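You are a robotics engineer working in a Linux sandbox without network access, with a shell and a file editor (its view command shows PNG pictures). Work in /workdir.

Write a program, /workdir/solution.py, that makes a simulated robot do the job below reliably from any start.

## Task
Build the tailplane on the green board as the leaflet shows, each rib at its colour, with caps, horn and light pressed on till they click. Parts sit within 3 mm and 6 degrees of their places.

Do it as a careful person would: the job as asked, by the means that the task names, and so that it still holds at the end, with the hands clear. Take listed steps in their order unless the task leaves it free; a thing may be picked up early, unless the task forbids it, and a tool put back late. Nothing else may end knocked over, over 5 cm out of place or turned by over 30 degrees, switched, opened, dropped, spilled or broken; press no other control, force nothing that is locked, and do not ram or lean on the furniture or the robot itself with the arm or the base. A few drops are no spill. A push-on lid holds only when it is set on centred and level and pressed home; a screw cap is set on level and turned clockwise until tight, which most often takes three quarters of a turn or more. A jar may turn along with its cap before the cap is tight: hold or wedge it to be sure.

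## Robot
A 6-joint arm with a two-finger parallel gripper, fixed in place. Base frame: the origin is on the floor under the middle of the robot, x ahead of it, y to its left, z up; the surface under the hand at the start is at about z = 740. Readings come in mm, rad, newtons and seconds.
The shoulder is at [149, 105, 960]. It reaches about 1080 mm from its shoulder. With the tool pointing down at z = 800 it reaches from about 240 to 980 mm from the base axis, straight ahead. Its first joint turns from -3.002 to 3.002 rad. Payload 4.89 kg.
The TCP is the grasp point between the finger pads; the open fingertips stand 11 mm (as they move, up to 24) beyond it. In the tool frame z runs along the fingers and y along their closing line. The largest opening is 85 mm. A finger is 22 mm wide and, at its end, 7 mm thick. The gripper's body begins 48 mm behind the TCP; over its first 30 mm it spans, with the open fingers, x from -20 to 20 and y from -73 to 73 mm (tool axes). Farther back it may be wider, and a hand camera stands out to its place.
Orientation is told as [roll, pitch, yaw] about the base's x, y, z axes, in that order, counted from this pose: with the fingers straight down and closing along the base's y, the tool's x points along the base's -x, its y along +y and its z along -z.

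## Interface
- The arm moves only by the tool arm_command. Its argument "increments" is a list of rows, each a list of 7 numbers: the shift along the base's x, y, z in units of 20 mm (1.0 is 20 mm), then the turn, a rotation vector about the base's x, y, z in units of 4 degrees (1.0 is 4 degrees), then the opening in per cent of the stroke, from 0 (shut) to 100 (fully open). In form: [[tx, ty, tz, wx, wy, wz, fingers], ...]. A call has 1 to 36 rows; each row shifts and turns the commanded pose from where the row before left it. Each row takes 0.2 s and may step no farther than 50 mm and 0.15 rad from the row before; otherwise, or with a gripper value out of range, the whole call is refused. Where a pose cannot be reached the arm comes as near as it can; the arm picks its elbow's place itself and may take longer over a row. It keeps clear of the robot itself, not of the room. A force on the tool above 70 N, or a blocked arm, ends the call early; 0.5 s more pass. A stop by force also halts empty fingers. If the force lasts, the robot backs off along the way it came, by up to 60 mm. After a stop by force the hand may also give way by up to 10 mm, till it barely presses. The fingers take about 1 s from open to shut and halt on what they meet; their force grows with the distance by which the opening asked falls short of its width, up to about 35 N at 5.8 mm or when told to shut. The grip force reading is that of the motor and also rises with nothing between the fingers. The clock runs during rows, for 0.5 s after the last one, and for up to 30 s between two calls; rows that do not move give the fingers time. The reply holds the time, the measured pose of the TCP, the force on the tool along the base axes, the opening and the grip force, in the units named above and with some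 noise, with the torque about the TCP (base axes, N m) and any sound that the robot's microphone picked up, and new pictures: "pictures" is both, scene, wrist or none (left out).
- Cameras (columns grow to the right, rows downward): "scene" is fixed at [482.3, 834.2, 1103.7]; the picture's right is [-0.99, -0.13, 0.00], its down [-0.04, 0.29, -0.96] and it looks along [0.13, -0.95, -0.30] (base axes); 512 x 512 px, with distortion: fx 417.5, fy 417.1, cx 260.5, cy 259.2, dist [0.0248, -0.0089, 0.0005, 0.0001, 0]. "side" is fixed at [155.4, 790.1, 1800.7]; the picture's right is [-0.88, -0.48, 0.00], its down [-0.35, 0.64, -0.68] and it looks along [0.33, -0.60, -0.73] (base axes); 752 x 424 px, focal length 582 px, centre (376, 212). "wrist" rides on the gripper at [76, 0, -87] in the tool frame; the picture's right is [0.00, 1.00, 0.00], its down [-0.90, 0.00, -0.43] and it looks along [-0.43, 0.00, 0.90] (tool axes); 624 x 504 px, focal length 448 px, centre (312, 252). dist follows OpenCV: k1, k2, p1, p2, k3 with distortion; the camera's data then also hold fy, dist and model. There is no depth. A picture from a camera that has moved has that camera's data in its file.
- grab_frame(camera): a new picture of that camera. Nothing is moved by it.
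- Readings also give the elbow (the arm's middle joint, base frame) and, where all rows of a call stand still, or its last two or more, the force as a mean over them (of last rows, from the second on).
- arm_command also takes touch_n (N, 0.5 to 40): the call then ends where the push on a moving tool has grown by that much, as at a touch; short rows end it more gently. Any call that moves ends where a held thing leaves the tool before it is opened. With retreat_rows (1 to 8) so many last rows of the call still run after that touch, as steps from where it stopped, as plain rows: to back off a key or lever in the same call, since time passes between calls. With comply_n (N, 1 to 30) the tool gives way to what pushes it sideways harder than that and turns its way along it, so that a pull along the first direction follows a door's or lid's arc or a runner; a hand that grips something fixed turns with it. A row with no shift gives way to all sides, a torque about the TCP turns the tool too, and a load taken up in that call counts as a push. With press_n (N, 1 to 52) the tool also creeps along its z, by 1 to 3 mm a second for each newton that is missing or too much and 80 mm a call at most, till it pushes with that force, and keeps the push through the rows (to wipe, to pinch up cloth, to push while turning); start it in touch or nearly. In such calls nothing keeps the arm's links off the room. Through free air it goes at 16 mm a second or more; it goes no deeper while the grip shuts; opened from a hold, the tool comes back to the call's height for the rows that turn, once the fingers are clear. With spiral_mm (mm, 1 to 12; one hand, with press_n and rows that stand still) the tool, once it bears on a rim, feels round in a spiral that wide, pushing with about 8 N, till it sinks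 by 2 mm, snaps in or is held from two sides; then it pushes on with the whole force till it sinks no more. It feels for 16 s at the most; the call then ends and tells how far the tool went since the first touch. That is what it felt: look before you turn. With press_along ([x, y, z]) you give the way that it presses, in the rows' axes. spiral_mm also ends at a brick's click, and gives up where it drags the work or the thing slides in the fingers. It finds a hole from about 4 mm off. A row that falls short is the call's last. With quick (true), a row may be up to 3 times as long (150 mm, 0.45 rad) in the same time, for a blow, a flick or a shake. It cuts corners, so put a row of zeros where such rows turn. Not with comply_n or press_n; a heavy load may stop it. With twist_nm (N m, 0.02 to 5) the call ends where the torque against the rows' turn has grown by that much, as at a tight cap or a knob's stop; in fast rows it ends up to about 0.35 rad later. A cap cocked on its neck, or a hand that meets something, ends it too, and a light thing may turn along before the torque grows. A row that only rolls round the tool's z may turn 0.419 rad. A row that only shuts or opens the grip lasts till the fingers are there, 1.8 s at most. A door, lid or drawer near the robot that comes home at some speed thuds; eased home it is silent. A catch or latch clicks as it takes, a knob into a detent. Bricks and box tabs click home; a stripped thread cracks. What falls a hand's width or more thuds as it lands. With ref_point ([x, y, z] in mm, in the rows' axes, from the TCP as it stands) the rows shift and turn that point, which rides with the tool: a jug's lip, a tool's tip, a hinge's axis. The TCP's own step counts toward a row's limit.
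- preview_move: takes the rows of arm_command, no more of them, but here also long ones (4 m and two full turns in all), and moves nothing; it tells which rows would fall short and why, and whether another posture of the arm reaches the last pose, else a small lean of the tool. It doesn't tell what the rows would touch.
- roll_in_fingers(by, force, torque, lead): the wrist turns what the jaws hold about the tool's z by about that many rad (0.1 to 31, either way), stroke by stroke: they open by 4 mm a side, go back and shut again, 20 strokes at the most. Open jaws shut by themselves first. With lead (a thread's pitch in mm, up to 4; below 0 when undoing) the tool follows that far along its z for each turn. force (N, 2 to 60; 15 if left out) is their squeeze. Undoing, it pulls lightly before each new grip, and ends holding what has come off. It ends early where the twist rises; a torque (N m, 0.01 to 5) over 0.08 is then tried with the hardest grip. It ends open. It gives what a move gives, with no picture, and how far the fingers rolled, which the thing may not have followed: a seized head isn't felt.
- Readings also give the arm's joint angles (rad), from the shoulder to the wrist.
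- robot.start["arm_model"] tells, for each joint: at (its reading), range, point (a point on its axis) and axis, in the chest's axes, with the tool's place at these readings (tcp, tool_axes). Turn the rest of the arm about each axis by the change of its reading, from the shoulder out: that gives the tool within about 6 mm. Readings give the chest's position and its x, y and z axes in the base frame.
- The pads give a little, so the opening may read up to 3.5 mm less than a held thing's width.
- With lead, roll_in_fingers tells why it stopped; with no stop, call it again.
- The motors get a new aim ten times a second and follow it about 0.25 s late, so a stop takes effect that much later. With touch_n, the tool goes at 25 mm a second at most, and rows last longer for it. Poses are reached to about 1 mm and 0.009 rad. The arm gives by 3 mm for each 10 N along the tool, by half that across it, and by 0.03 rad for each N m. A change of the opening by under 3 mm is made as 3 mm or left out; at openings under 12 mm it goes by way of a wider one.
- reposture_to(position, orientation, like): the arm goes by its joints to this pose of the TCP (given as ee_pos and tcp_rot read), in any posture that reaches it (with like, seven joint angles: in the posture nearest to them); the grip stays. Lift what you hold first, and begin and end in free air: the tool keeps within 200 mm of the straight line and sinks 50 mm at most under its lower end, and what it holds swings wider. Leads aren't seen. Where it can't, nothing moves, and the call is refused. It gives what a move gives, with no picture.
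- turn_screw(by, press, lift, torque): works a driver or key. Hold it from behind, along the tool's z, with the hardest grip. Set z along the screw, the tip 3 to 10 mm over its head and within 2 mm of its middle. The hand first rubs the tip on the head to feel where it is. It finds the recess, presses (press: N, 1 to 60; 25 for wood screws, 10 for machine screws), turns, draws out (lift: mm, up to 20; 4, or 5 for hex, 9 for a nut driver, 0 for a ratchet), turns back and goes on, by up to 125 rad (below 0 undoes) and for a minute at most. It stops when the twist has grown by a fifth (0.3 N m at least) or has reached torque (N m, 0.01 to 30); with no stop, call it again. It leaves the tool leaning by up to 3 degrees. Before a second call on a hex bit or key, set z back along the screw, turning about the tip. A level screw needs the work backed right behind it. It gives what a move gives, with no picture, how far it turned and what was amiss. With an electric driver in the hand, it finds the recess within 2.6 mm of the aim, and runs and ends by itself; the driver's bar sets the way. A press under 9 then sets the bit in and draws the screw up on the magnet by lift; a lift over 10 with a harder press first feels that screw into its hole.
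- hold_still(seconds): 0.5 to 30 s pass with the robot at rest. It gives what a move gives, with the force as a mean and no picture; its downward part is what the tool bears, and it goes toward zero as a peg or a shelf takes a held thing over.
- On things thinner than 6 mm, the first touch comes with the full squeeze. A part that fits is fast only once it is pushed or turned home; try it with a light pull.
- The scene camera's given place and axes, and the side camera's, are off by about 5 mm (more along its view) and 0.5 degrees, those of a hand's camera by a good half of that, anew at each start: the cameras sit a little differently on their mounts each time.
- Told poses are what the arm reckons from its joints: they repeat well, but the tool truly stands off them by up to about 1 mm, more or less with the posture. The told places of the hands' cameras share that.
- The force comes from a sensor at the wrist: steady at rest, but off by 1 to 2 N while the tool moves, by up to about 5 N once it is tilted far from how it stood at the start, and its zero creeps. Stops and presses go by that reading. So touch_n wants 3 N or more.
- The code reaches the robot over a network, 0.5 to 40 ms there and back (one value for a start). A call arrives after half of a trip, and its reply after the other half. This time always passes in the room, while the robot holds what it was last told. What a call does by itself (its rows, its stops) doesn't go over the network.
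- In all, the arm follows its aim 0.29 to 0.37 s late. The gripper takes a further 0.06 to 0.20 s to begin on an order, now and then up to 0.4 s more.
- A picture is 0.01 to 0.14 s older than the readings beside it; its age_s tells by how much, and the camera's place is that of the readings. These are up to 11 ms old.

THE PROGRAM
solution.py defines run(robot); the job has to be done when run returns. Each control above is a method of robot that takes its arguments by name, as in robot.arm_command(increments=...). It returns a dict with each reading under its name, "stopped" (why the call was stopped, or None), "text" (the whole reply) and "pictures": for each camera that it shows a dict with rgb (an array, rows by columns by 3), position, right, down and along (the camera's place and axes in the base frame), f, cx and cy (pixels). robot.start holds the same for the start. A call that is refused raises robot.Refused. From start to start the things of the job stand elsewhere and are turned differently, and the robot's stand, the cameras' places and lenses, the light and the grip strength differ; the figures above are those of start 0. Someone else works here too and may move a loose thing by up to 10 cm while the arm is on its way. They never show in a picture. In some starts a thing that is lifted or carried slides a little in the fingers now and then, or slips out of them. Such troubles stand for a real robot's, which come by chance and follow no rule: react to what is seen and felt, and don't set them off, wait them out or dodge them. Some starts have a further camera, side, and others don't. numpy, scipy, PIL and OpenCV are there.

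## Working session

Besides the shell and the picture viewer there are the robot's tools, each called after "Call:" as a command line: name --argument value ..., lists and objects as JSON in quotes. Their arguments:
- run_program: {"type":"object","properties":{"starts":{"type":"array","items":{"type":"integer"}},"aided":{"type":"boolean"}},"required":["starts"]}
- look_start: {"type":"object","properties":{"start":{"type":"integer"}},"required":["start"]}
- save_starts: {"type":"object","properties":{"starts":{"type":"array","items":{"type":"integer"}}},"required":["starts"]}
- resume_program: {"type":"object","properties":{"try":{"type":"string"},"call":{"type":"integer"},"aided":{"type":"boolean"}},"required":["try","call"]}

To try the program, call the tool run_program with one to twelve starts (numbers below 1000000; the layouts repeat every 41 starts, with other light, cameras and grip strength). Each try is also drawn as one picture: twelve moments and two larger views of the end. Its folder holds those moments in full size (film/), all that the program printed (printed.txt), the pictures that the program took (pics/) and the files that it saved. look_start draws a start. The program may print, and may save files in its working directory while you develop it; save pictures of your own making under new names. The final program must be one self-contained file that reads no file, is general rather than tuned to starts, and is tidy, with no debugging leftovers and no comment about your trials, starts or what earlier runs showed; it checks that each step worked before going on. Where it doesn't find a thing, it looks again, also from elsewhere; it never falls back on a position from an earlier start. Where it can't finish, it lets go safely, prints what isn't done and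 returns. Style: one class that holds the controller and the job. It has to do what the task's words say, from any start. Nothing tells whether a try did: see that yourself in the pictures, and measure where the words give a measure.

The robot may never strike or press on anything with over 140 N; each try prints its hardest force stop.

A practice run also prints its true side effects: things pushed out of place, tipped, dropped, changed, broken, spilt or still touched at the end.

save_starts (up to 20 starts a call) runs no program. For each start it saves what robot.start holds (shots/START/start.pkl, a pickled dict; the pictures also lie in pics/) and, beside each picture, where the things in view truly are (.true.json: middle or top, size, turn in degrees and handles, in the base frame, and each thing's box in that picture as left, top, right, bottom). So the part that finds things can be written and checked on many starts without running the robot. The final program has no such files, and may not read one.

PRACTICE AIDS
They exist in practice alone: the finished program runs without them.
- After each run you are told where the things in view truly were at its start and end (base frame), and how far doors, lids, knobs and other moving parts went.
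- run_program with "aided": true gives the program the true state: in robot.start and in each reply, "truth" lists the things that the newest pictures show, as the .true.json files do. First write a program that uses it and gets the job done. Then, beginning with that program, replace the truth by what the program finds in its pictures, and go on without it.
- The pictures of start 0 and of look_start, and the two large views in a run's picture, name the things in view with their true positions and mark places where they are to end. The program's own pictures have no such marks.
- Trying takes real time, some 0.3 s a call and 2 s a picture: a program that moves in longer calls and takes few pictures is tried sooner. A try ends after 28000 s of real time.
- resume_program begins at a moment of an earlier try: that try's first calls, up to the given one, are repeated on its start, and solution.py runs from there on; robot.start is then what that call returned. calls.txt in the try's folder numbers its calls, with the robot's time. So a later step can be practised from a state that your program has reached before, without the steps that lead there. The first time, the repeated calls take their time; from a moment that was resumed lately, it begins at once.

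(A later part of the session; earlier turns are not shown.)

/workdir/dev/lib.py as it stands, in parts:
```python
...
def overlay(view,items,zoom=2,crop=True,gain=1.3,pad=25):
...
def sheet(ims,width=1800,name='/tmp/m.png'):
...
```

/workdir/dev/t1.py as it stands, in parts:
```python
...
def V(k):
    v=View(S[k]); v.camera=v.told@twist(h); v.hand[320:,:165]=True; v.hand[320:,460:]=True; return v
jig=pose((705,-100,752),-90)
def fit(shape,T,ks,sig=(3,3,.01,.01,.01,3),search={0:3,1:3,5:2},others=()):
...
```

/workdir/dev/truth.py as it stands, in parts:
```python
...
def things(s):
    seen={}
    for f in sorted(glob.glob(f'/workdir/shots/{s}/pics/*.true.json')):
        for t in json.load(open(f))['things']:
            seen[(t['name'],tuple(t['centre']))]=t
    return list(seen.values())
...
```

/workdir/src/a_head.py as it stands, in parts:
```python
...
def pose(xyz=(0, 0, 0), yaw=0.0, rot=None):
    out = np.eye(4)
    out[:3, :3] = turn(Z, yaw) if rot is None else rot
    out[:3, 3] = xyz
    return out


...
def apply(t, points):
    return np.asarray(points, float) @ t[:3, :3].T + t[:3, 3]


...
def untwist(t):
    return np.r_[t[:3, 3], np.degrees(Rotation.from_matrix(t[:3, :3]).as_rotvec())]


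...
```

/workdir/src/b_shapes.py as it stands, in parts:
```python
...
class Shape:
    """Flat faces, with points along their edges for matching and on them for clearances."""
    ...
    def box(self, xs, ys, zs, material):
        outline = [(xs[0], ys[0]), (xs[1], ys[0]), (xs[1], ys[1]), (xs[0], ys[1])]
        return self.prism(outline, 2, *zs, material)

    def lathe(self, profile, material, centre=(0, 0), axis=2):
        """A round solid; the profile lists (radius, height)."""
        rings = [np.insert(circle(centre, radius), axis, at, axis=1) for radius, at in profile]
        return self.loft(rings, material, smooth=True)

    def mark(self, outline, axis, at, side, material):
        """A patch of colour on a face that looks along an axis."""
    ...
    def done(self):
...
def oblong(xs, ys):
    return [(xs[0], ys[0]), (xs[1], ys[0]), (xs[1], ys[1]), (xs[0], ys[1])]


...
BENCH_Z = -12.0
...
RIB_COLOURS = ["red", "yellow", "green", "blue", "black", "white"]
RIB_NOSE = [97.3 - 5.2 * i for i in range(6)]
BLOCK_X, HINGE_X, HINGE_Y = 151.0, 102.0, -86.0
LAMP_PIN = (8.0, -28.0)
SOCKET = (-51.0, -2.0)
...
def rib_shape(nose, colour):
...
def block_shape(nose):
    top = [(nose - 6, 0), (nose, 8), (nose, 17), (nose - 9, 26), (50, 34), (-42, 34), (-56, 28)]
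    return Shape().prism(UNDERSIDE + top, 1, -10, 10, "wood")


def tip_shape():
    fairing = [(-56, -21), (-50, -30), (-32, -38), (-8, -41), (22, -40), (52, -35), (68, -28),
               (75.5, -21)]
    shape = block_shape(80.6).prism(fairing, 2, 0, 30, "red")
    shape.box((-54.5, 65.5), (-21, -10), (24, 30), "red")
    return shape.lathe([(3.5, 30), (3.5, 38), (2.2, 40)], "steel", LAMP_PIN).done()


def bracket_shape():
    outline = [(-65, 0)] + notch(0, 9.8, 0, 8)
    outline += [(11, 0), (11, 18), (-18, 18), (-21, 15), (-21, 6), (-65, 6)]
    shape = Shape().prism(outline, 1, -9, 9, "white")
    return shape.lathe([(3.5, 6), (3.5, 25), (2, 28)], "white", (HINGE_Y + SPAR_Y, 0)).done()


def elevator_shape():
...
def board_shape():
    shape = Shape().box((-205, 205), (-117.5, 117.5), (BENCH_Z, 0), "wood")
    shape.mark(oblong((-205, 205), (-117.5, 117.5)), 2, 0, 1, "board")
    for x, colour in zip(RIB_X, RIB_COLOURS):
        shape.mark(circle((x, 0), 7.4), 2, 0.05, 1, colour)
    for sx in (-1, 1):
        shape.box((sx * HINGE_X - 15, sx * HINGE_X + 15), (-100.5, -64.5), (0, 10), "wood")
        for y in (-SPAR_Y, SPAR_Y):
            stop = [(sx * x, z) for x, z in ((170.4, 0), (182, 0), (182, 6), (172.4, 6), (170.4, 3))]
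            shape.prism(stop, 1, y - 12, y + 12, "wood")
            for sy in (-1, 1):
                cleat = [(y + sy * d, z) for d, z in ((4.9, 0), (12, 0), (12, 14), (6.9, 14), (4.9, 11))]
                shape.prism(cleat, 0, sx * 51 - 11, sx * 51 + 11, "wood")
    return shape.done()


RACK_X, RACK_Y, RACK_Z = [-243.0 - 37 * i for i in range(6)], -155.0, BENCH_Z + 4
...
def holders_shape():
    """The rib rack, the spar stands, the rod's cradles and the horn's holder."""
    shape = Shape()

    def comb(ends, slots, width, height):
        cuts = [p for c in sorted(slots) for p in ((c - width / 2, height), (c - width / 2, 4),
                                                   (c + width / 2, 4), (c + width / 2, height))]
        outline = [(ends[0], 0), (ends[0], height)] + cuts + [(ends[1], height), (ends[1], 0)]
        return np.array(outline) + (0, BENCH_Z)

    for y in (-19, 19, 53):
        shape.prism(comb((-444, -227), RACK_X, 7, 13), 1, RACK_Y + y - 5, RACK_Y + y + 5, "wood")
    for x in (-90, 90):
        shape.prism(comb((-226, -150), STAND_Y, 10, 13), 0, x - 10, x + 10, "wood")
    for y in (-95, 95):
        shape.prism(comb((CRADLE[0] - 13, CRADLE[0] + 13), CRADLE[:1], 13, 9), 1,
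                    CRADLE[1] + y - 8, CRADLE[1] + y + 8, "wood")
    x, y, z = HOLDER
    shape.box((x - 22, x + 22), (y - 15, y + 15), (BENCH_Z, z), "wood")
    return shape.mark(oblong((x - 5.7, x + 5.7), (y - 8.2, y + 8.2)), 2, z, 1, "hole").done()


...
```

View /workdir/start0/pics/000_side.png

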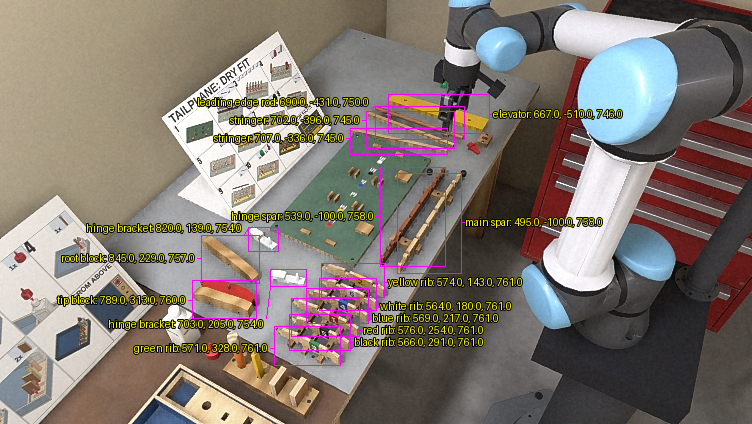

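```bash
cd /workdir; python -c "
import json
d=json.load(open('shots/0/pics/000_side.true.json'))
print([k for k in d])
for t in d['things']: print(t)
"; ls runs/005_start0; cat runs/005_start0/printed.txt | head -60; cd dev; python truth.py
```

```text
['time_s', 'things']
{'name': 'main spar', 'centre': [495.0, -100.0, 758.0], 'size': [340.0, 9.0, 28.0], 'yaw': -90.0, 'tilt': 0, 'foot_top_z': [744.0, 772.0], 'box': [397, 173, 461, 273]}
{'name': 'hinge spar', 'centre': [539.0, -100.0, 758.0], 'size': [340.0, 9.0, 28.0], 'yaw': -90.0, 'tilt': 0, 'foot_top_z': [744.0, 772.0], 'box': [380, 167, 445, 266]}
{'name': 'red rib', 'centre': [576.0, 254.0, 761.0], 'size': [6.0, 165.0, 34.0], 'yaw': -90.0, 'tilt': 0, 'foot_top_z': [744.0, 778.0], 'box': [291, 298, 359, 336]}
{'name': 'yellow rib', 'centre': [574.0, 143.0, 761.0], 'size': [6.0, 160.0, 34.0], 'yaw': -90.0, 'tilt': 0, 'foot_top_z': [744.0, 778.0], 'box': [321, 263, 384, 297]}
{'name': 'green rib', 'centre': [571.0, 328.0, 761.0], 'size': [6.0, 155.0, 34.0], 'yaw': -90.0, 'tilt': 0, 'foot_top_z': [744.0, 778.0], 'box': [274, 326, 340, 365]}
{'name': 'blue rib', 'centre': [569.0, 217.0, 761.0], 'size': [6.0, 149.0, 34.0], 'yaw': -90.0, 'tilt': 0, 'foot_top_z': [744.0, 778.0], 'box': [306, 288, 368, 323]}
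{'name': 'black rib', 'centre': [566.0, 291.0, 761.0], 'size': [6.0, 144.0, 34.0], 'yaw': -90.0, 'tilt': 0, 'foot_top_z': [744.0, 778.0], 'box': [289, 314, 350, 350]}
{'name': 'white rib', 'centre': [564.0, 180.0, 761.0], 'size': [6.0, 139.0, 34.0], 'yaw': -90.0, 'tilt': 0, 'foot_top_z': [744.0, 778.0], 'box': [319, 278, 376, 310]}
{'name': 'root block', 'centre': [845.0, 229.0, 757.0], 'size': [20.0, 167.0, 34.0], 'yaw': 80.0, 'tilt': 0, 'foot_top_z': [740.0, 774.0], 'box': [201, 235, 259, 283]}
{'name': 'tip block', 'centre': [789.0, 313.0, 760.0], 'size': [51.0, 137.0, 40.0], 'yaw': -81.0, 'tilt': 0, 'foot_top_z': [740.0, 780.0], 'box': [192, 280, 256, 318]}
{'name': 'hinge bracket', 'centre': [703.0, 205.0, 754.0], 'size': [18.0, 76.0, 28.0], 'yaw': -73.0, 'tilt': 0, 'foot_top_z': [740.0, 768.0], 'box': [270, 269, 306, 286]}
{'name': 'hinge bracket', 'centre': [820.0, 139.0, 754.0], 'size': [18.0, 76.0, 28.0], 'yaw': -97.0, 'tilt': 0, 'foot_top_z': [740.0, 768.0], 'box': [248, 227, 278, 251]}
{'name': 'elevator', 'centre': [667.0, -510.0, 746.0], 'size': [300.0, 53.0, 12.0], 'yaw': 1.0, 'tilt': 0, 'foot_top_z': [740.0, 752.0], 'box': [388, 94, 489, 133]}
{'name': 'stringer', 'centre': [707.0, -336.0, 745.0], 'size': [280.0, 10.0, 11.0], 'yaw': 10.0, 'tilt': 0, 'foot_top_z': [740.0, 751.0], 'box': [350, 128, 447, 154]}
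{'name': 'stringer', 'centre': [702.0, -396.0, 745.0], 'size': [280.0, 10.0, 11.0], 'yaw': -2.0, 'tilt': 0, 'foot_top_z': [740.0, 751.0], 'box': [366, 111, 454, 148]}
{'name': 'leading edge rod', 'centre': [690.0, -431.0, 750.0], 'size': [278.0, 12.0, 12.0], 'yaw': 0.0, 'tilt': 11, 'foot_top_z': [743.0, 757.0], 'box': [375, 106, 464, 139]}
calls.txt
film
film.png
pics
printed.txt
shots.pkl
solution.py
0 board [ 0.5 -1.2  0.2][ 0.17 -0.03 -0.05] [-0.7  0.  -0.5][-0.39 -0.14 -0.01] [0.5 0.  0.5][ 0.17 -0.03 -0.05] [-0.6 -0.3 -0.6][ 0.17 -0.03 -0.05]
1 board [0.6 0.3 0.3][-0.09  0.11  0.04] [ 0.  -0.8 -0.8][ 0.54 -0.28  0.09] [-0.3  0.1  0.5][-0.09  0.11  0.04] [-0.3  0.1  0.5][-0.09  0.11  0.04]
2 board [ 0.6 -0.1 -0.1][ 0.15 -0.28  0.31] [-0.2 -0.2 -0.1][ 0.14 -0.28 -0.2 ] [-0.3  0.2  1. ][-0.43  0.17 -0.14] [-0.2 -0.1 -0.3][0.03 0.28 0.41]
3 spartop [ 0.   0.8 -0.6][ 0.21 -0.   -0.33] [0.1 0.2 0.4][-0.36 -0.11  0.17] [ 0.4 -1.1  0.3][ 0.16 -0.06  0.21] [-0.8 -0.3 -0.7][ 0.1   0.46 -0.34]
4 sparside2 [-0.1 -0.3  0. ][-0.1  -0.02 -0.16] [-0.2 -0.4  0. ][-0.1   0.04  0.35] [-0.5  0.5  0. ][ 0.36  0.04 -0.12]
5 spartop [-0.1  0.7  0.1][0.15 0.17 0.04] [ 0.  -0.1  0.3][ 0.26 -0.34 -0.01] [0.  0.  0.3][-0.26  0.06 -0.11] [ 0.3 -0.3 -0.8][-0.    0.06  0.29]
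6 sparside2 [-0.5  0.3  0.1][-0.21 -0.42 -0.1 ] [0.7 0.1 0.2][ 0.16  0.15 -0.1 ] [-0.2  0.   0.2][ 0.16  0.15 -0.1 ]
7 spartop [-0.3  0.4  0.4][-0.1  -0.17  0.05] [-0.2  0.4 -0.6][-0.16  0.23  0.07] [ 0.8 -0.4  0.4][-0.16  0.23  0.07] [-0.4  0.3 -0.8][ 0.47 -0.11  0.07]
8 sparside2 [ 0.2  0.6 -0.2][ 0.   -0.02  0.11] [-0.8 -0.6 -0.2][ 0.   -0.02  0.11] [ 0.2  0.6 -0.2][ 0.   -0.02  0.11]
9 sparend [ 0.1  0.5 -0. ][ 0.03  0.22 -0.09]
10 ribside [ 0.3 -0.7 -0.3][ 0.07  0.08 -0.14]
11 ribside [-0.2  0.4 -0.3][ 0.07  0.08 -0.14]
12 ribside [ 0.3  0.  -0.1][0.02 0.   0.3 ]
13 ribside [ 0.3 -0.4 -0.4][ 0.14 -0.   -0.13]
14 ribtop [ 0.   0.5 -0.2][-0.36 -0.34 -0.12]
15 ribtop [-0.1  0.3  0.2][ 0.21  0.17 -0.1 ]
16 ribend [ 0.1  0.5 -0.9][-0.27 -0.03 -0.1 ]
17 ribnose [ 0.4 -0.2 -0.3][ 0.25 -0.07 -0.03]
18 rootside [ 0.4 -0.1  0.1][-0.15  0.06 -0.21]
19 roottop [ 0.2 -0.9 -1.1][ 0.23  0.29 -0.19]
20 tiptop [0.3 1.  0.4][ 0.11 -0.05 -0.13]
21 tipside [0.2 1.  0.3][-0.01 -0.16 -0.09]
22 tipside [-0.1  0.1  1. ][ 0.01 -0.27 -0.  ]
23 tipend [ 0.4 -0.5 -0.6][0.22 0.11 0.07]
24 brtop [-0.2  0.4 -0.5][-0.08 -0.09  0.07]
25 brside [-0.2 -0.   0.2][0.01 0.   0.2 ]
26 brside [-0.2  0.6  0.1][ 0.1  -0.22  0.11]
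skip brend (np.float64(0.14475898916274357), np.float64(734.6954983270352), np.float64(744.2125273300444), np.float64(3.0091767835852243))
27 eltop [-0.9 -1.  -0.1][-0.11 -0.16 -0.02]
28 eltop [-0.3  0.2 -0.1][-0.09  0.07  0.21]
29 elend [ 0.2  0.  -0.5][-0.14  0.35 -0.27]
30 elside [ 0.2 -0.3  0.1][0.08 0.09 0.32]
31 horn [ 0.   0.2 -0.8][-0.   -0.06 -0.52]
32 horn [ 0.1 -0.1  0. ][0.09 0.24 0.06]
33 horn [ 0.3 -0.4 -0.2][-0.03 -0.31 -0.33]
34 horn [-0.4 -0.4 -0.3][-0.18  0.25  0.28]
35 horn [-17.1  -5.4  74.4][ -1.35   0.88 -31.84]
36 cap [-0.2  0.2 -0.4][-0.16  0.06  0.25]
37 cap [-0.1 -0.7  0.1][-0.11  0.28  0.1 ]
38 rodend [-0.1  0.  -0.8][-0.19 -0.16  0.39]
39 light [-0.3  0.5  0.1][-0.12 -0.21 -0.42]
40 light [-0.7 -0.1 -0.9][0.44 0.3  0.09]
== 0 [ 705. -100.  -90.] [501.3, -200.3, 999.8] [0.0, 0.002, 0.0] ['scene', 'wrist', 'side'] [-0.705, 0.003, 0.0, 1.941, 1.943, 1.573, -0.707]
main sp(0,-210,758;0) hinge s(0,-166,758;0) root bl(-329,140,757;170) tip blo(-413,84,760;9) hinge b(-305,-1,754;17) hinge b(-239,115,754;-7) elevato(410,-38,746;91) stringe(236,1,745;100) stringe(296,-3,745;88) leading(331,-15,750;90 T11)
== 1 [ 569. -428. -135.] [148.2, -620.5, 1079.4] [0.0, 0.0, 0.0] ['scene', 'wrist', 'side'] [-1.646, 0.293, 0.0, 1.395, 1.688, 1.571, -1.646]
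main sp(0,-210,758;0) hinge s(0,-165,758;0) root bl(-328,65,757;-1) tip blo(-389,110,760;-1) hinge b(-257,64,754;-89) hinge b(-267,138,754;-32) elevato(465,106,746;-69) stringe(252,-12,745;87) stringe(303,13,745;94) leading(355,6,746;88 T11)
== 2 [ 755. -100.  -90.] [301.4, -387.4, 983.8] [0.0, 0.0, 0.002] ['scene', 'wrist', 'side'] [-1.312, -0.052, 0.0, 2.04, 1.99, 1.571, -1.312]
main sp(0,-210,758;0) hinge s(0,-166,758;0) root bl(-310,119,757;14) tip blo(-417,108,760;6) hinge b(-303,-1,754;-93) hinge b(-225,68,754;-10) elevato(420,28,746;91) stringe(252,-2,745;-78) stringe(519,17,745;-77) leading(332,-9,750;90 T11)
== 3 [855. -50. -90.] [458.4, 307.6, 984.0] [0.0, 0.0, 0.002] ['scene', 'wrist', 'side'] [0.387, 0.063, 0.0, 1.923, 1.986, 1.569, 0.386]
main sp(0,-210,758;0) hinge s(0,-166,758;0) root bl(-324,57,757;-1) tip blo(-389,165,760;-178) hinge b(-55,163,754;-121) hinge b(-254,16,754;103) elevato(447,87,746;73) stringe(226,-62,745;84) stringe(290,-6,745;87) leading(331,-15,750;90 T11)
== 4 [ 805. -150.  -90.] [512.3, 226.4, 985.3] [0.0, 0.001, 0.0] ['scene', 'wrist', 'side'] [0.195, 0.068, 0.0, 1.915, 1.981, 1.571, 0.195]
main sp(0,-210,758;0) hinge s(0,-166,758;0) root bl(-319,79,757;1) tip blo(-395,43,760;7) hinge b(-256,95,754;49) hinge b(-148,138,754;84) elevato(413,-77,746;88) stringe(223,-8,745;86) stringe(281,30,745;98) leading(331,-15,750;90 T11)
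== 5 [ 805. -150.  -90.] [391.6, -366.7, 984.5] [0.0, 0.0, 0.002] ['scene', 'wrist', 'side'] [-1.11, 0.04, 0.0, 1.946, 1.986, 1.571, -1.112]
main sp(0,-210,758;0) hinge s(0,-166,758;0) root bl(-337,70,757;-8) tip blo(-425,135,760;162) hinge b(-280,43,754;0) hinge b(-243,50,754;-176) elevato(418,40,746;97) stringe(223,61,745;89) stringe(288,2,745;89) leading(331,-15,750;90 T11)
== 6 [805.   0. -90.] [578.5, -213.1, 986.2] [0.0, 0.0, 0.001] ['scene', 'wrist', 'side'] [-0.632, 0.194, 0.0, 1.768, 1.962, 1.571, -0.632]
main sp(121,-243,754;-2) hinge s(0,-166,758;0) root bl(-335,72,757;0) tip blo(-406,103,760;7) hinge b(-236,177,754;-102) hinge b(-276,90,754;25) elevato(505,36,746;-105) stringe(239,-25,745;98) stringe(302,-14,745;89) leading(368,30,746;95 T11)
== 7 [ 569. -357. -135.] [134.9, -426.6, 1040.1] [0.0, 0.0, 0.0] ['scene', 'wrist', 'side'] [-1.712, -0.161, 0.0, 1.981, 1.82, 1.571, -1.712]
main sp(0,-209,758;0) hinge s(0,-165,758;0) root bl(-219,158,757;-25) tip blo(-420,163,760;-178) hinge b(18,153,754;86) hinge b(-310,-6,754;-64) elevato(482,146,746;-99) stringe(233,-41,745;90) stringe(272,-25,745;93) leading(378,23,746;90 T11)
== 8 [ 855. -100.  -90.] [547.1, 120.7, 1065.3] [0.0, 0.0, 0.0] ['scene', 'wrist', 'side'] [-0.028, -0.002, 0.0, 1.772, 1.77, 1.571, -0.028]
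main sp(0,-210,758;0) hinge s(-217,-249,754;-1) root bl(-346,193,757;118) tip blo(-425,31,760;169) hinge b(-317,60,754;148) hinge b(-248,13,754;7) elevato(453,77,746;-96) stringe(245,-8,745;93) stringe(295,-5,745;88) leading(331,-15,750;90 T11)
== 9 [ 705. -150.  -90.] [492.8, -161.6, 995.3] [0.0, 0.0, 0.002] ['scene', 'wrist', 'side'] [-0.653, -0.051, 0.0, 2.005, 1.955, 1.571, -0.653]
main sp(0,-210,758;0) hinge s(0,-166,758;0) root bl(-356,130,757;-179) tip blo(-425,71,760;-1) hinge b(-199,258,754;177) hinge b(-247,90,754;106) elevato(493,56,746;101) stringe(221,-28,745;87) stringe(260,-15,745;88) leading(379,-19,746;97 T11)
== 10 [755. 150. -90.] [560.2, -2.8, 1067.3] [0.0, 0.001, 0.0] ['scene', 'wrist', 'side'] [-0.276, -0.005, 0.0, 1.77, 1.761, 1.571, -0.278]
main sp(0,-210,758;0) hinge s(0,-166,758;0) root bl(-240,61,757;6) tip blo(-371,68,760;0) hinge b(-84,161,754;-99) hinge b(-270,238,754;30) elevato(488,103,746;80) stringe(244,-9,745;93) stringe(282,10,745;91) leading(349,19,748;82 T11)
== 11 [ 705. -150.  -90.] [395.3, -446.9, 1031.2] [0.0, 0.0, 0.004] ['scene', 'wrist', 'side'] [-1.169, 0.154, 0.0, 1.693, 1.847, 1.571, -1.173]
main sp(-210,-241,754;3) hinge s(0,-166,758;0) root bl(-135,146,757;83) tip blo(-412,91,760;-7) hinge b(-262,40,754;-50) hinge b(-335,230,754;-176) elevato(420,79,746;82) stringe(240,7,745;92) stringe(290,-11,745;89) leading(331,-15,750;90 T11)
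== 12 [755.   0. -90.] [608.9, -163.6, 1047.7] [0.001, 0.0, 0.0] ['scene', 'wrist', 'side'] [-0.527, 0.178, 0.0, 1.621, 1.798, 1.571, -0.525]
main sp(0,-210,758;0) hinge s(0,-166,758;0) root bl(-336,101,757;3) tip blo(-402,215,760;-2) hinge b(-242,38,754;157) hinge b(-177,158,754;-65) elevato(465,96,746;111) stringe(237,15,745;98) stringe(301,-6,745;91) leading(331,-15,750;90 T11)
== 13 [ 640. -357. -135.] [588.4, -226.9, 1056.8] [-0.002, 0.0, 0.0] ['scene', 'wrist', 'side'] [-0.641, 0.178, 0.0, 1.597, 1.775, 1.573, -0.641]
main sp(0,-210,758;0) hinge s(0,-165,758;0) root bl(-339,79,757;-2) tip blo(-410,63,760;-12) hinge b(-78,156,754;-122) hinge b(-271,155,754;7) elevato(467,139,746;89) stringe(240,-6,745;-93) stringe(310,-14,745;90) leading(379,32,746;106 T11)
== 14 [ 805. -150.  -90.] [476.1, 261.5, 1074.5] [0.002, 0.0, -0.002] ['scene', 'wrist', 'side'] [0.284, -0.031, 0.0, 1.778, 1.747, 1.569, 0.286]
main sp(0,-210,758;0) hinge s(0,-166,758;0) root bl(-330,79,757;-6) tip blo(-438,44,760;-25) hinge b(-219,171,754;42) hinge b(-230,77,754;-6) elevato(398,3,746;88) stringe(239,6,745;90) stringe(286,-10,745;89) leading(331,-15,750;90 T11)
== 15 [ 855. -100.  -90.] [373.7, 276.9, 1038.7] [0.0, 0.002, 0.0] ['scene', 'wrist', 'side'] [0.396, -0.197, 0.0, 2.016, 1.817, 1.569, 0.396]
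main sp(0,-210,758;0) hinge s(0,-166,758;0) root bl(-321,70,757;2) tip blo(-412,204,760;-13) hinge b(-221,74,754;-4) hinge b(-430,55,754;-81) elevato(450,28,746;75) stringe(250,89,745;86) stringe(293,-25,745;89) leading(331,-15,750;90 T11)
== 16 [ 805. -150.  -90.] [576.2, 12.8, 1058.8] [0.0, 0.0, 0.0] ['scene', 'wrist', 'side'] [-0.237, 0.037, 0.0, 1.749, 1.785, 1.571, -0.237]
main sp(0,-210,758;0) hinge s(0,-166,758;0) root bl(-329,117,757;6) tip blo(-394,201,760;4) hinge b(-185,207,754;138) hinge b(-240,104,754;-9) elevato(389,-22,746;89) stringe(230,-49,745;83) stringe(513,17,745;113) leading(304,-30,746;93 T11)
== 17 [ 855. -150.  -90.] [409.4, -352.9, 1057.9] [0.0, 0.0, 0.0] ['scene', 'wrist', 'side'] [-1.063, -0.01, 0.0, 1.799, 1.789, 1.571, -1.063]
main sp(0,-210,758;0) hinge s(0,-166,758;0) root bl(-337,66,757;-6) tip blo(-406,152,760;172) hinge b(-48,142,754;98) hinge b(-233,42,754;153) elevato(477,-27,746;113) stringe(257,85,745;88) stringe(224,32,745;90) leading(367,-40,746;89 T11)
== 18 [805.   0. -90.] [557.9, -58.1, 1054.4] [-0.002, -0.002, -0.002] ['scene', 'wrist', 'side'] [-0.386, 0.002, 0.0, 1.798, 1.801, 1.571, -0.386]
main sp(0,-210,758;0) hinge s(0,-166,758;0) root bl(-337,71,757;5) tip blo(-414,80,760;4) hinge b(-250,157,754;-65) hinge b(-256,59,754;83) elevato(487,74,746;-94) stringe(232,20,745;91) stringe(273,117,745;-95) leading(378,13,746;78 T11)
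== 19 [ 755. -100.  -90.] [517.2, 216.5, 1016.2] [0.002, 0.0, 0.002] ['scene', 'wrist', 'side'] [0.175, 0.04, 0.0, 1.859, 1.899, 1.569, 0.173]
main sp(0,-210,758;0) hinge s(0,-166,758;0) root bl(-267,42,757;30) tip blo(-418,58,760;-2) hinge b(-194,160,754;94) hinge b(48,139,754;98) elevato(506,-54,746;-42) stringe(248,106,745;94) stringe(296,4,745;87) leading(331,-15,750;90 T11)
== 20 [ 805. -150.  -90.] [448.4, -185.4, 1011.3] [0.0, 0.0, 0.002] ['scene', 'wrist', 'side'] [-0.761, -0.145, 0.0, 2.047, 1.902, 1.571, -0.763]
main sp(0,-210,758;0) hinge s(0,-166,758;0) root bl(-331,142,757;7) tip blo(-417,78,760;-5) hinge b(-237,42,754;-16) hinge b(-255,145,754;-26) elevato(518,-44,746;4) stringe(227,-36,745;81) stringe(292,74,745;90) leading(331,-15,750;90 T11)
== 21 [ 855. -100.  -90.] [450.3, -93.0, 1063.9] [-0.002, 0.0, 0.0] ['scene', 'wrist', 'side'] [-0.574, -0.258, 0.0, 1.995, 1.738, 1.573, -0.574]
main sp(0,-210,758;0) hinge s(-29,-236,754;179) root bl(-242,124,757;-60) tip blo(-392,64,760;162) hinge b(-297,10,754;17) hinge b(-241,6,754;-173) elevato(425,55,746;87) stringe(222,-36,745;-90) stringe(273,-5,745;-98) leading(331,-15,750;90 T11)
== 22 [805. -50. -90.] [498.4, -196.7, 1007.6] [-0.002, 0.0, 0.0] ['scene', 'wrist', 'side'] [-0.705, -0.016, 0.0, 1.939, 1.925, 1.571, -0.705]
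main sp(0,-210,758;0) hinge s(0,-166,758;0) root bl(-354,60,757;-2) tip blo(-418,168,760;-9) hinge b(-259,35,754;155) hinge b(-268,258,754;168) elevato(482,74,746;-105) stringe(240,-2,745;81) stringe(292,-17,745;91) leading(331,-15,750;90 T11)
== 23 [ 755. -150.  -90.] [388.0, 279.7, 1002.5] [0.0, 0.002, 0.0] ['scene', 'wrist', 'side'] [0.389, -0.136, 0.0, 2.061, 1.925, 1.571, 0.389]
main sp(0,-210,758;0) hinge s(0,-166,758;0) root bl(-325,65,757;-6) tip blo(-405,176,760;17) hinge b(-228,82,754;-15) hinge b(-242,172,754;-82) elevato(412,139,746;-101) stringe(257,8,745;91) stringe(287,-15,745;90) leading(331,-15,750;90 T11)
== 24 [ 427. -569. -135.] [438.8, -280.1, 1087.4] [0.0, 0.0, 0.0] ['scene', 'wrist', 'side'] [-0.925, -0.087, 0.0, 1.796, 1.71, 1.571, -0.925]
main sp(0,-209,758;0) hinge s(0,-166,758;0) root bl(-251,183,757;12) tip blo(-412,55,760;160) hinge b(-305,17,754;35) hinge b(-217,16,754;-3) elevato(444,12,746;92) stringe(240,-48,745;83) stringe(287,7,745;91) leading(330,-14,750;90 T11)
== 25 [755.  50. -90.] [405.6, 265.1, 1089.1] [0.002, -0.001, 0.0] ['scene', 'wrist', 'side'] [0.34, -0.178, 0.0, 1.871, 1.695, 1.571, 0.34]
main sp(0,-210,758;0) hinge s(0,-166,758;0) root bl(-336,66,757;-4) tip blo(-417,51,760;-1) hinge b(-277,-16,754;6) hinge b(-149,166,754;92) elevato(445,93,746;-77) stringe(240,26,745;91) stringe(292,-34,745;87) leading(332,-12,750;90 T11)
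== 26 [ 755. -150.  -90.] [643.2, 29.2, 1059.2] [0.0, -0.002, 0.0] ['scene', 'wrist', 'side'] [-0.182, 0.197, 0.0, 1.567, 1.766, 1.571, -0.182]
main sp(0,-210,758;0) hinge s(0,-166,758;0) root bl(-348,175,757;-8) tip blo(-410,57,760;0) hinge b(-139,137,754;-88) hinge b(-234,190,754;11) elevato(425,-76,746;-92) stringe(229,4,745;-81) stringe(283,6,745;88) leading(372,52,746;90 T11)
== 27 [805. -50. -90.] [498.8, 123.3, 1075.5] [0.0, 0.0, 0.0] ['scene', 'wrist', 'side'] [-0.024, -0.12, 0.0, 1.857, 1.737, 1.571, -0.024]
main sp(0,-210,758;0) hinge s(0,-166,758;0) root bl(-323,138,757;4) tip blo(-414,106,760;164) hinge b(-236,14,754;-37) hinge b(-235,235,754;-149) elevato(425,-23,746;88) stringe(223,22,745;89) stringe(281,-36,745;91) leading(332,0,750;90 T11)
```

```bash
cd /workdir; python - <<'E'
import re
s=open('src/b_shapes.py').read()
s=s.replace('''shape = Shape().box((-205, 205), (-117.5, 117.5), (BENCH_Z, 0), "wood")
    shape.mark(oblong((-205, 205), (-117.5, 117.5)), 2, 0, 1, "board")''','''shape = Shape().box((-205, 205), (-115, 119), (BENCH_Z, 0), "wood")
    shape.mark(oblong((-205, 205), (-115, 119)), 2, 0, 1, "board")''')
s=s.replace('(-100.5, -64.5)','(-102, -66)')
s=s.replace('for y in (-95, 95):','for y in (-91, 91):')
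open('src/b_shapes.py','w').write(s)
E
cat > dev/t2.py <<'E'
from t1 import *
B=board_shape(); Hs=holders_shape()
ribs=[rib_shape(n,c) for n,c in zip(RIB_NOSE,RIB_COLOURS)]
rackx=dict(yellow=-243,white=-280,blue=-317,red=-354,black=-391,green=-428)
RT=[jig@pose((rackx[c],RACK_Y,RACK_Z),90) for c in RIB_COLOURS]
ims=[]
oth=[(Hs,jig),(B,jig)]
T,o=fit(ribs[1],RT[1],[10,11,12,13,14,15,17],others=oth+[(r,t) for i,(r,t) in enumerate(zip(ribs,RT)) if i!=1],sig=(3,3,1,1,1,3))
ims+=[overlay(q.view,[q],1.4) for q in o[:4]]
sheet(ims)
E
cd dev; python t2.py
```

```text
[-242.79 -155.27   -7.82    0.38    0.53   89.94] sup 0.83 [0.04 0.09 0.04 0.23 0.05 0.07] 0.28s
```

View /tmp/m.png

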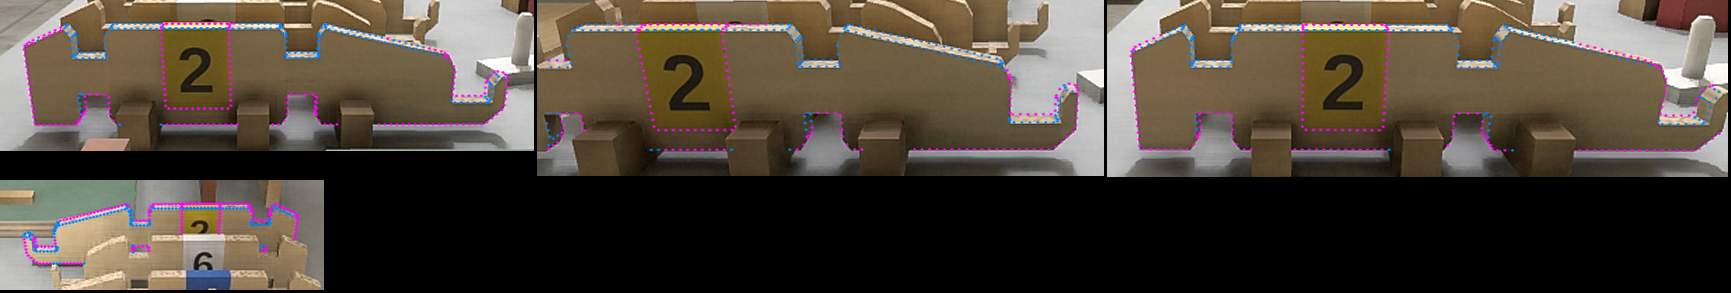

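```bash
cd /workdir/dev; cat > t3.py <<'E'
from t1 import *
B=board_shape(); Hs=holders_shape()
oth=[(Hs,jig),(B,jig)]
ims=[]
def at(c,yaw,shape,z=740):
    T=pose((0,0,0),yaw); m=apply(T,shape.middle); return pose((c[0]-m[0],c[1]-m[1],z),yaw)
root=block_shape(111).done(); tip=tip_shape(); br=bracket_shape()
T,o=fit(root,at((845,229),170,root),[18,19],sig=(3,3,.5,.1,.1,3)); ims+=[overlay(q.view,[q],1.6) for q in o]
T,o=fit(tip,at((789,313),9,tip),[20,21,22,23],sig=(3,3,.5,.1,.1,3)); ims+=[overlay(q.view,[q],1.6) for q in o]
T,o=fit(br,at((721,153),15,br),[24,25,26],sig=(3,3,.5,.1,.1,3)); ims+=[overlay(q.view,[q],2) for q in o]
sheet(ims)
E
python t3.py
```

```text
[-324.08  166.55  -12.08   -0.05   -0.07  -99.92] sup 0.83 [0.13 0.1  0.08 0.1  0.07 0.08] 0.11s
[-425.85   69.75  -12.3     0.02    0.01   99.03] sup 0.77 [0.07 0.06 0.06 0.09 0.06 0.06] 0.23s
[-259.5    41.2   -12.     -0.02    0.04  105.4 ] sup 0.85 [0.06 0.1  0.06 0.1  0.08 0.15] 0.19s
```

View /tmp/m.png

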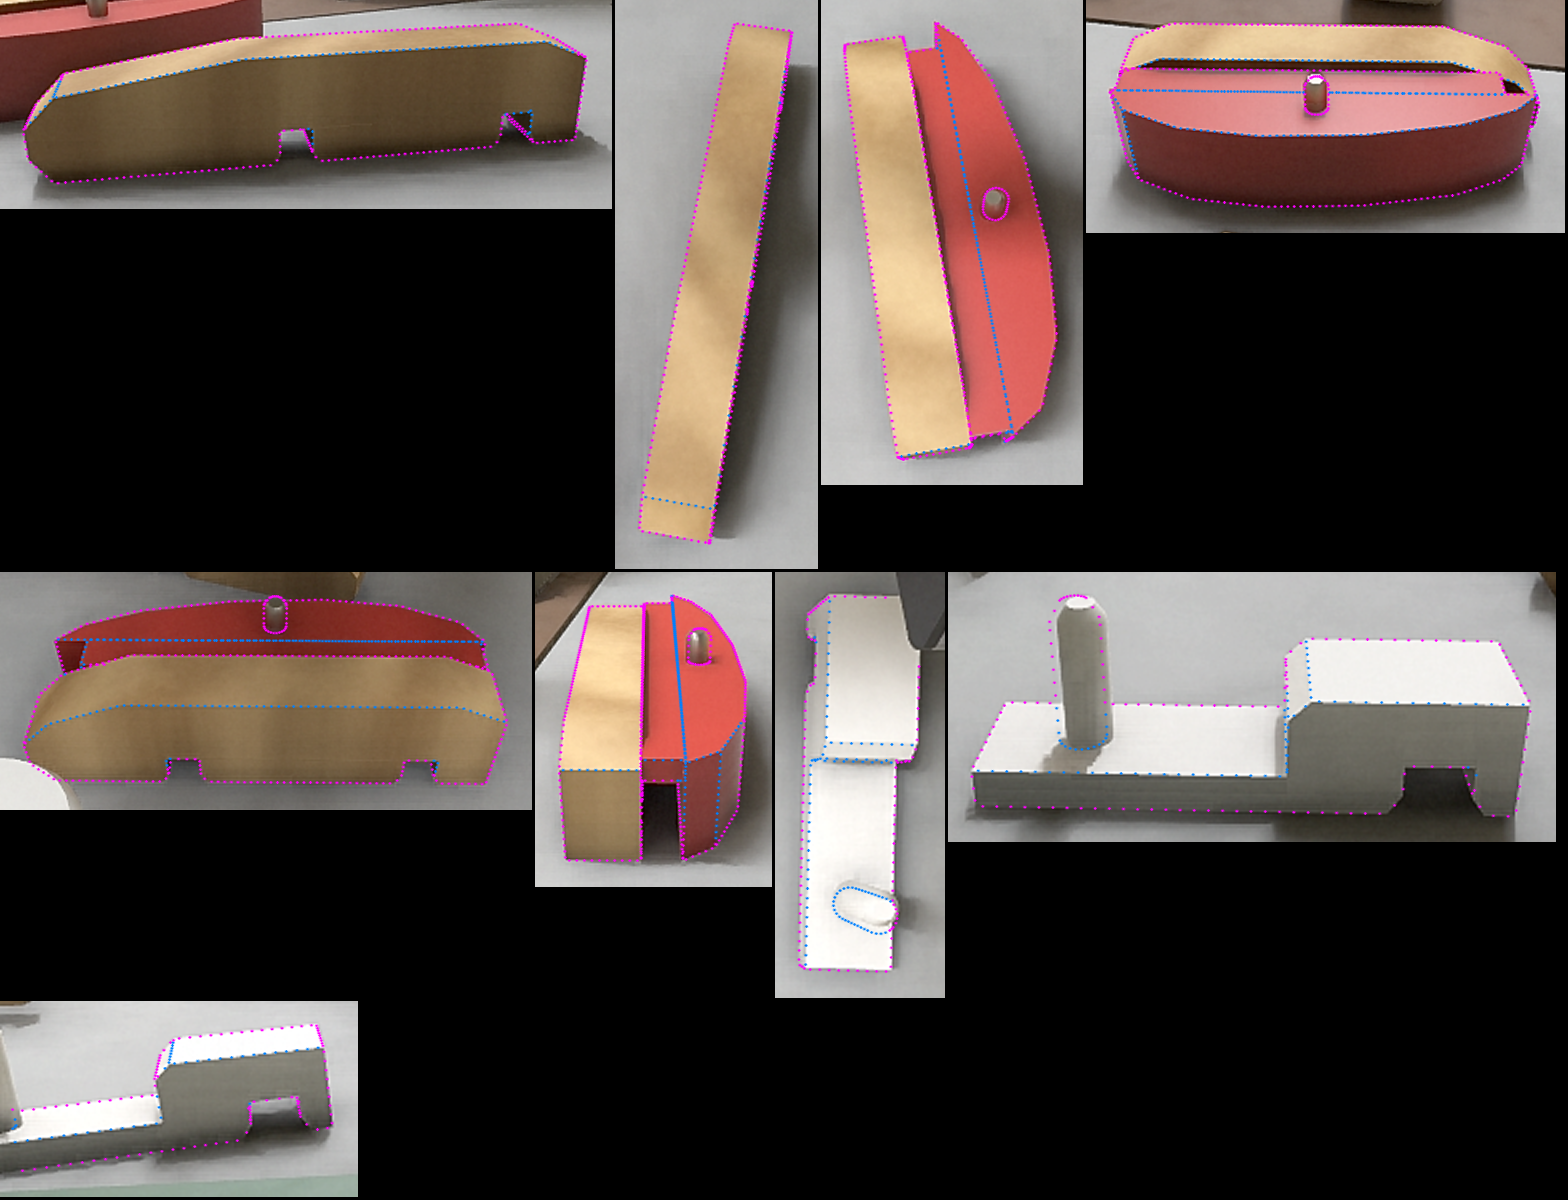

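```bash
cd /workdir/dev; cat > t4.py <<'E'
from t1 import *
B=board_shape(); Hs=holders_shape()
oth=[(Hs,jig),(B,jig)]
ims=[]
def at(c,yaw,shape,z=740):
    T=pose((0,0,0),yaw); m=apply(T,shape.middle); return pose((c[0]-m[0],c[1]-m[1],z),yaw)
tip=tip_shape(); br=bracket_shape()
T,o=fit(tip,at((789,313),9,tip),[20,21,22,23],sig=(3,3,.5,.1,.1,3))
for r in (3,3.25,3.5):
    pin=Shape(1).lathe([(r,30),(r,37.5),(r-1.3,40)],'steel',LAMP_PIN).done()
    T2,o=fit(pin,T,[20,21,22,23],sig=(3,3,.01,.01,.01,.01),search=None); print(r,untwist(inv(T)@T2))
    if r==3: ims+=[overlay(q.view,[q],4) for q in o]
T,o=fit(br,at((721,153),15,br),[24,25,26],sig=(3,3,.5,.1,.1,3))
for r in (3,3.25,3.5):
    pin=Shape(1).lathe([(r,6),(r,25),(r-1.3,28)],'white',(-51,0)).done()
    T2,o=fit(pin,T,[24,25,26],sig=(3,3,.01,.01,.01,.01),search=None); print(r,untwist(inv(T)@T2))
    if r==3: ims+=[overlay(q.view,[q],3) for q in o]
el=elevator_shape()
for yaw in (1,181):
    T,o=fit(el,at((667,-510),yaw,el),[27,28,29,30],sig=(3,3,.5,.1,.1,3))
    if yaw==1: ims+=[overlay(q.view,[q],1.5) for q in o]
sheet(ims)
E
python t4.py
```

```text
[-425.85   69.75  -12.3     0.02    0.01   99.03] sup 0.77 [0.07 0.06 0.06 0.09 0.06 0.06] 0.22s
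[-426.13   69.05  -12.3     0.02    0.01   99.03] sup 0.57 [0.25 0.33 0.01 0.01 0.01 0.01] 0.10s
3 [-0.65  0.38  0.   -0.   -0.   -0.  ]
[-426.9    69.29  -12.3     0.02    0.01   99.03] sup 0.79 [0.23 0.25 0.01 0.01 0.01 0.01] 0.05s
3.25 [-0.29  1.11 -0.    0.    0.    0.  ]
[-426.77   69.29  -12.3     0.02    0.01   99.03] sup 0.80 [0.2  0.22 0.01 0.01 0.01 0.01] 0.05s
3.5 [-0.31  0.98  0.   -0.   -0.    0.  ]
[-259.5    41.2   -12.     -0.02    0.04  105.4 ] sup 0.85 [0.06 0.1  0.06 0.1  0.08 0.15] 0.14s
[-259.32   41.92  -12.     -0.02    0.04  105.4 ] sup 0.52 [0.12 0.3  0.01 0.01 0.01 0.01] 0.04s
3 [ 0.65 -0.36 -0.   -0.   -0.    0.  ]
[-259.51   42.15  -12.     -0.02    0.04  105.4 ] sup 0.75 [0.11 0.3  0.01 0.01 0.01 0.01] 0.04s
3.25 [ 0.92 -0.25 -0.   -0.   -0.    0.  ]
[-259.65   42.26  -12.     -0.02    0.04  105.4 ] sup 0.70 [0.11 0.28 0.01 0.01 0.01 0.01] 0.04s
3.5 [ 1.07 -0.14 -0.    0.   -0.    0.  ]
[406.58 -38.44 -12.5   -0.02   0.06  91.27] sup 0.77 [0.09 0.06 0.07 0.09 0.03 0.04] 0.13s
[409.98 -37.76 -13.11  -0.     0.03 -86.92] sup 0.41 [0.25 0.07 0.13 0.1  0.05 0.05] 0.13s
```

View /tmp/m.png

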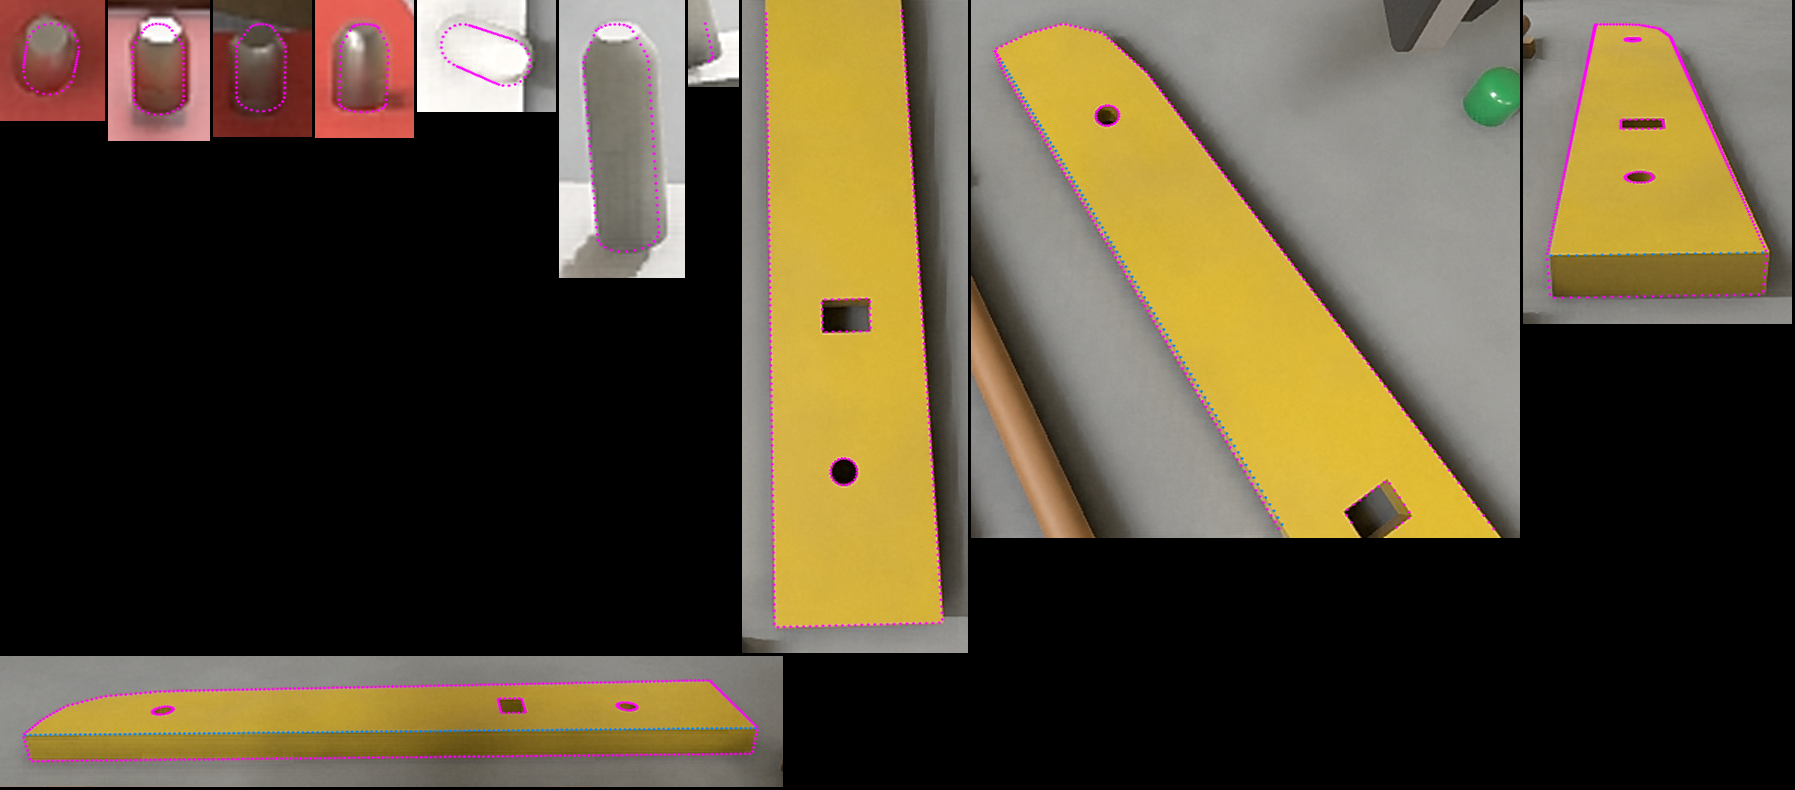

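```bash
cd /workdir; sed -i 's/BLOCK_X, HINGE_X, HINGE_Y = 151.0, 102.0, -86.0/BLOCK_X, HINGE_X, HINGE_Y = 151.0, 102.0, -85.0/; s/LAMP_PIN = (8.0, -28.0)/LAMP_PIN = (7.8, -27.0)/' src/b_shapes.py; cd dev; python - <<'E'
from t1 import *
from truth import things
for t in things(0):
    if any(k in t['name'] for k in ('horn','cap','light')): print(t)
for t in things(2):
    if any(k in t['name'] for k in ('horn','cap','light')): print(t)
ims=[]
for k in (31,32,33,34,36,37,39,40):
    im=V(k).rgb[130:380,170:450,::-1]; ims.append(cv2.resize(im,None,fx=1.55,fy=1.55,interpolation=cv2.INTER_CUBIC)[::-1,::-1])
S2=pickle.load(open('/workdir/runs/006_start2/shots.pkl','rb'))
for k in (12,13,14,15): ims.append(cv2.resize(S2[k]['rgb'][...,::-1],None,fx=.7,fy=.7)[::-1,::-1])
sheet(ims)
E
```

```text
(no output)
```

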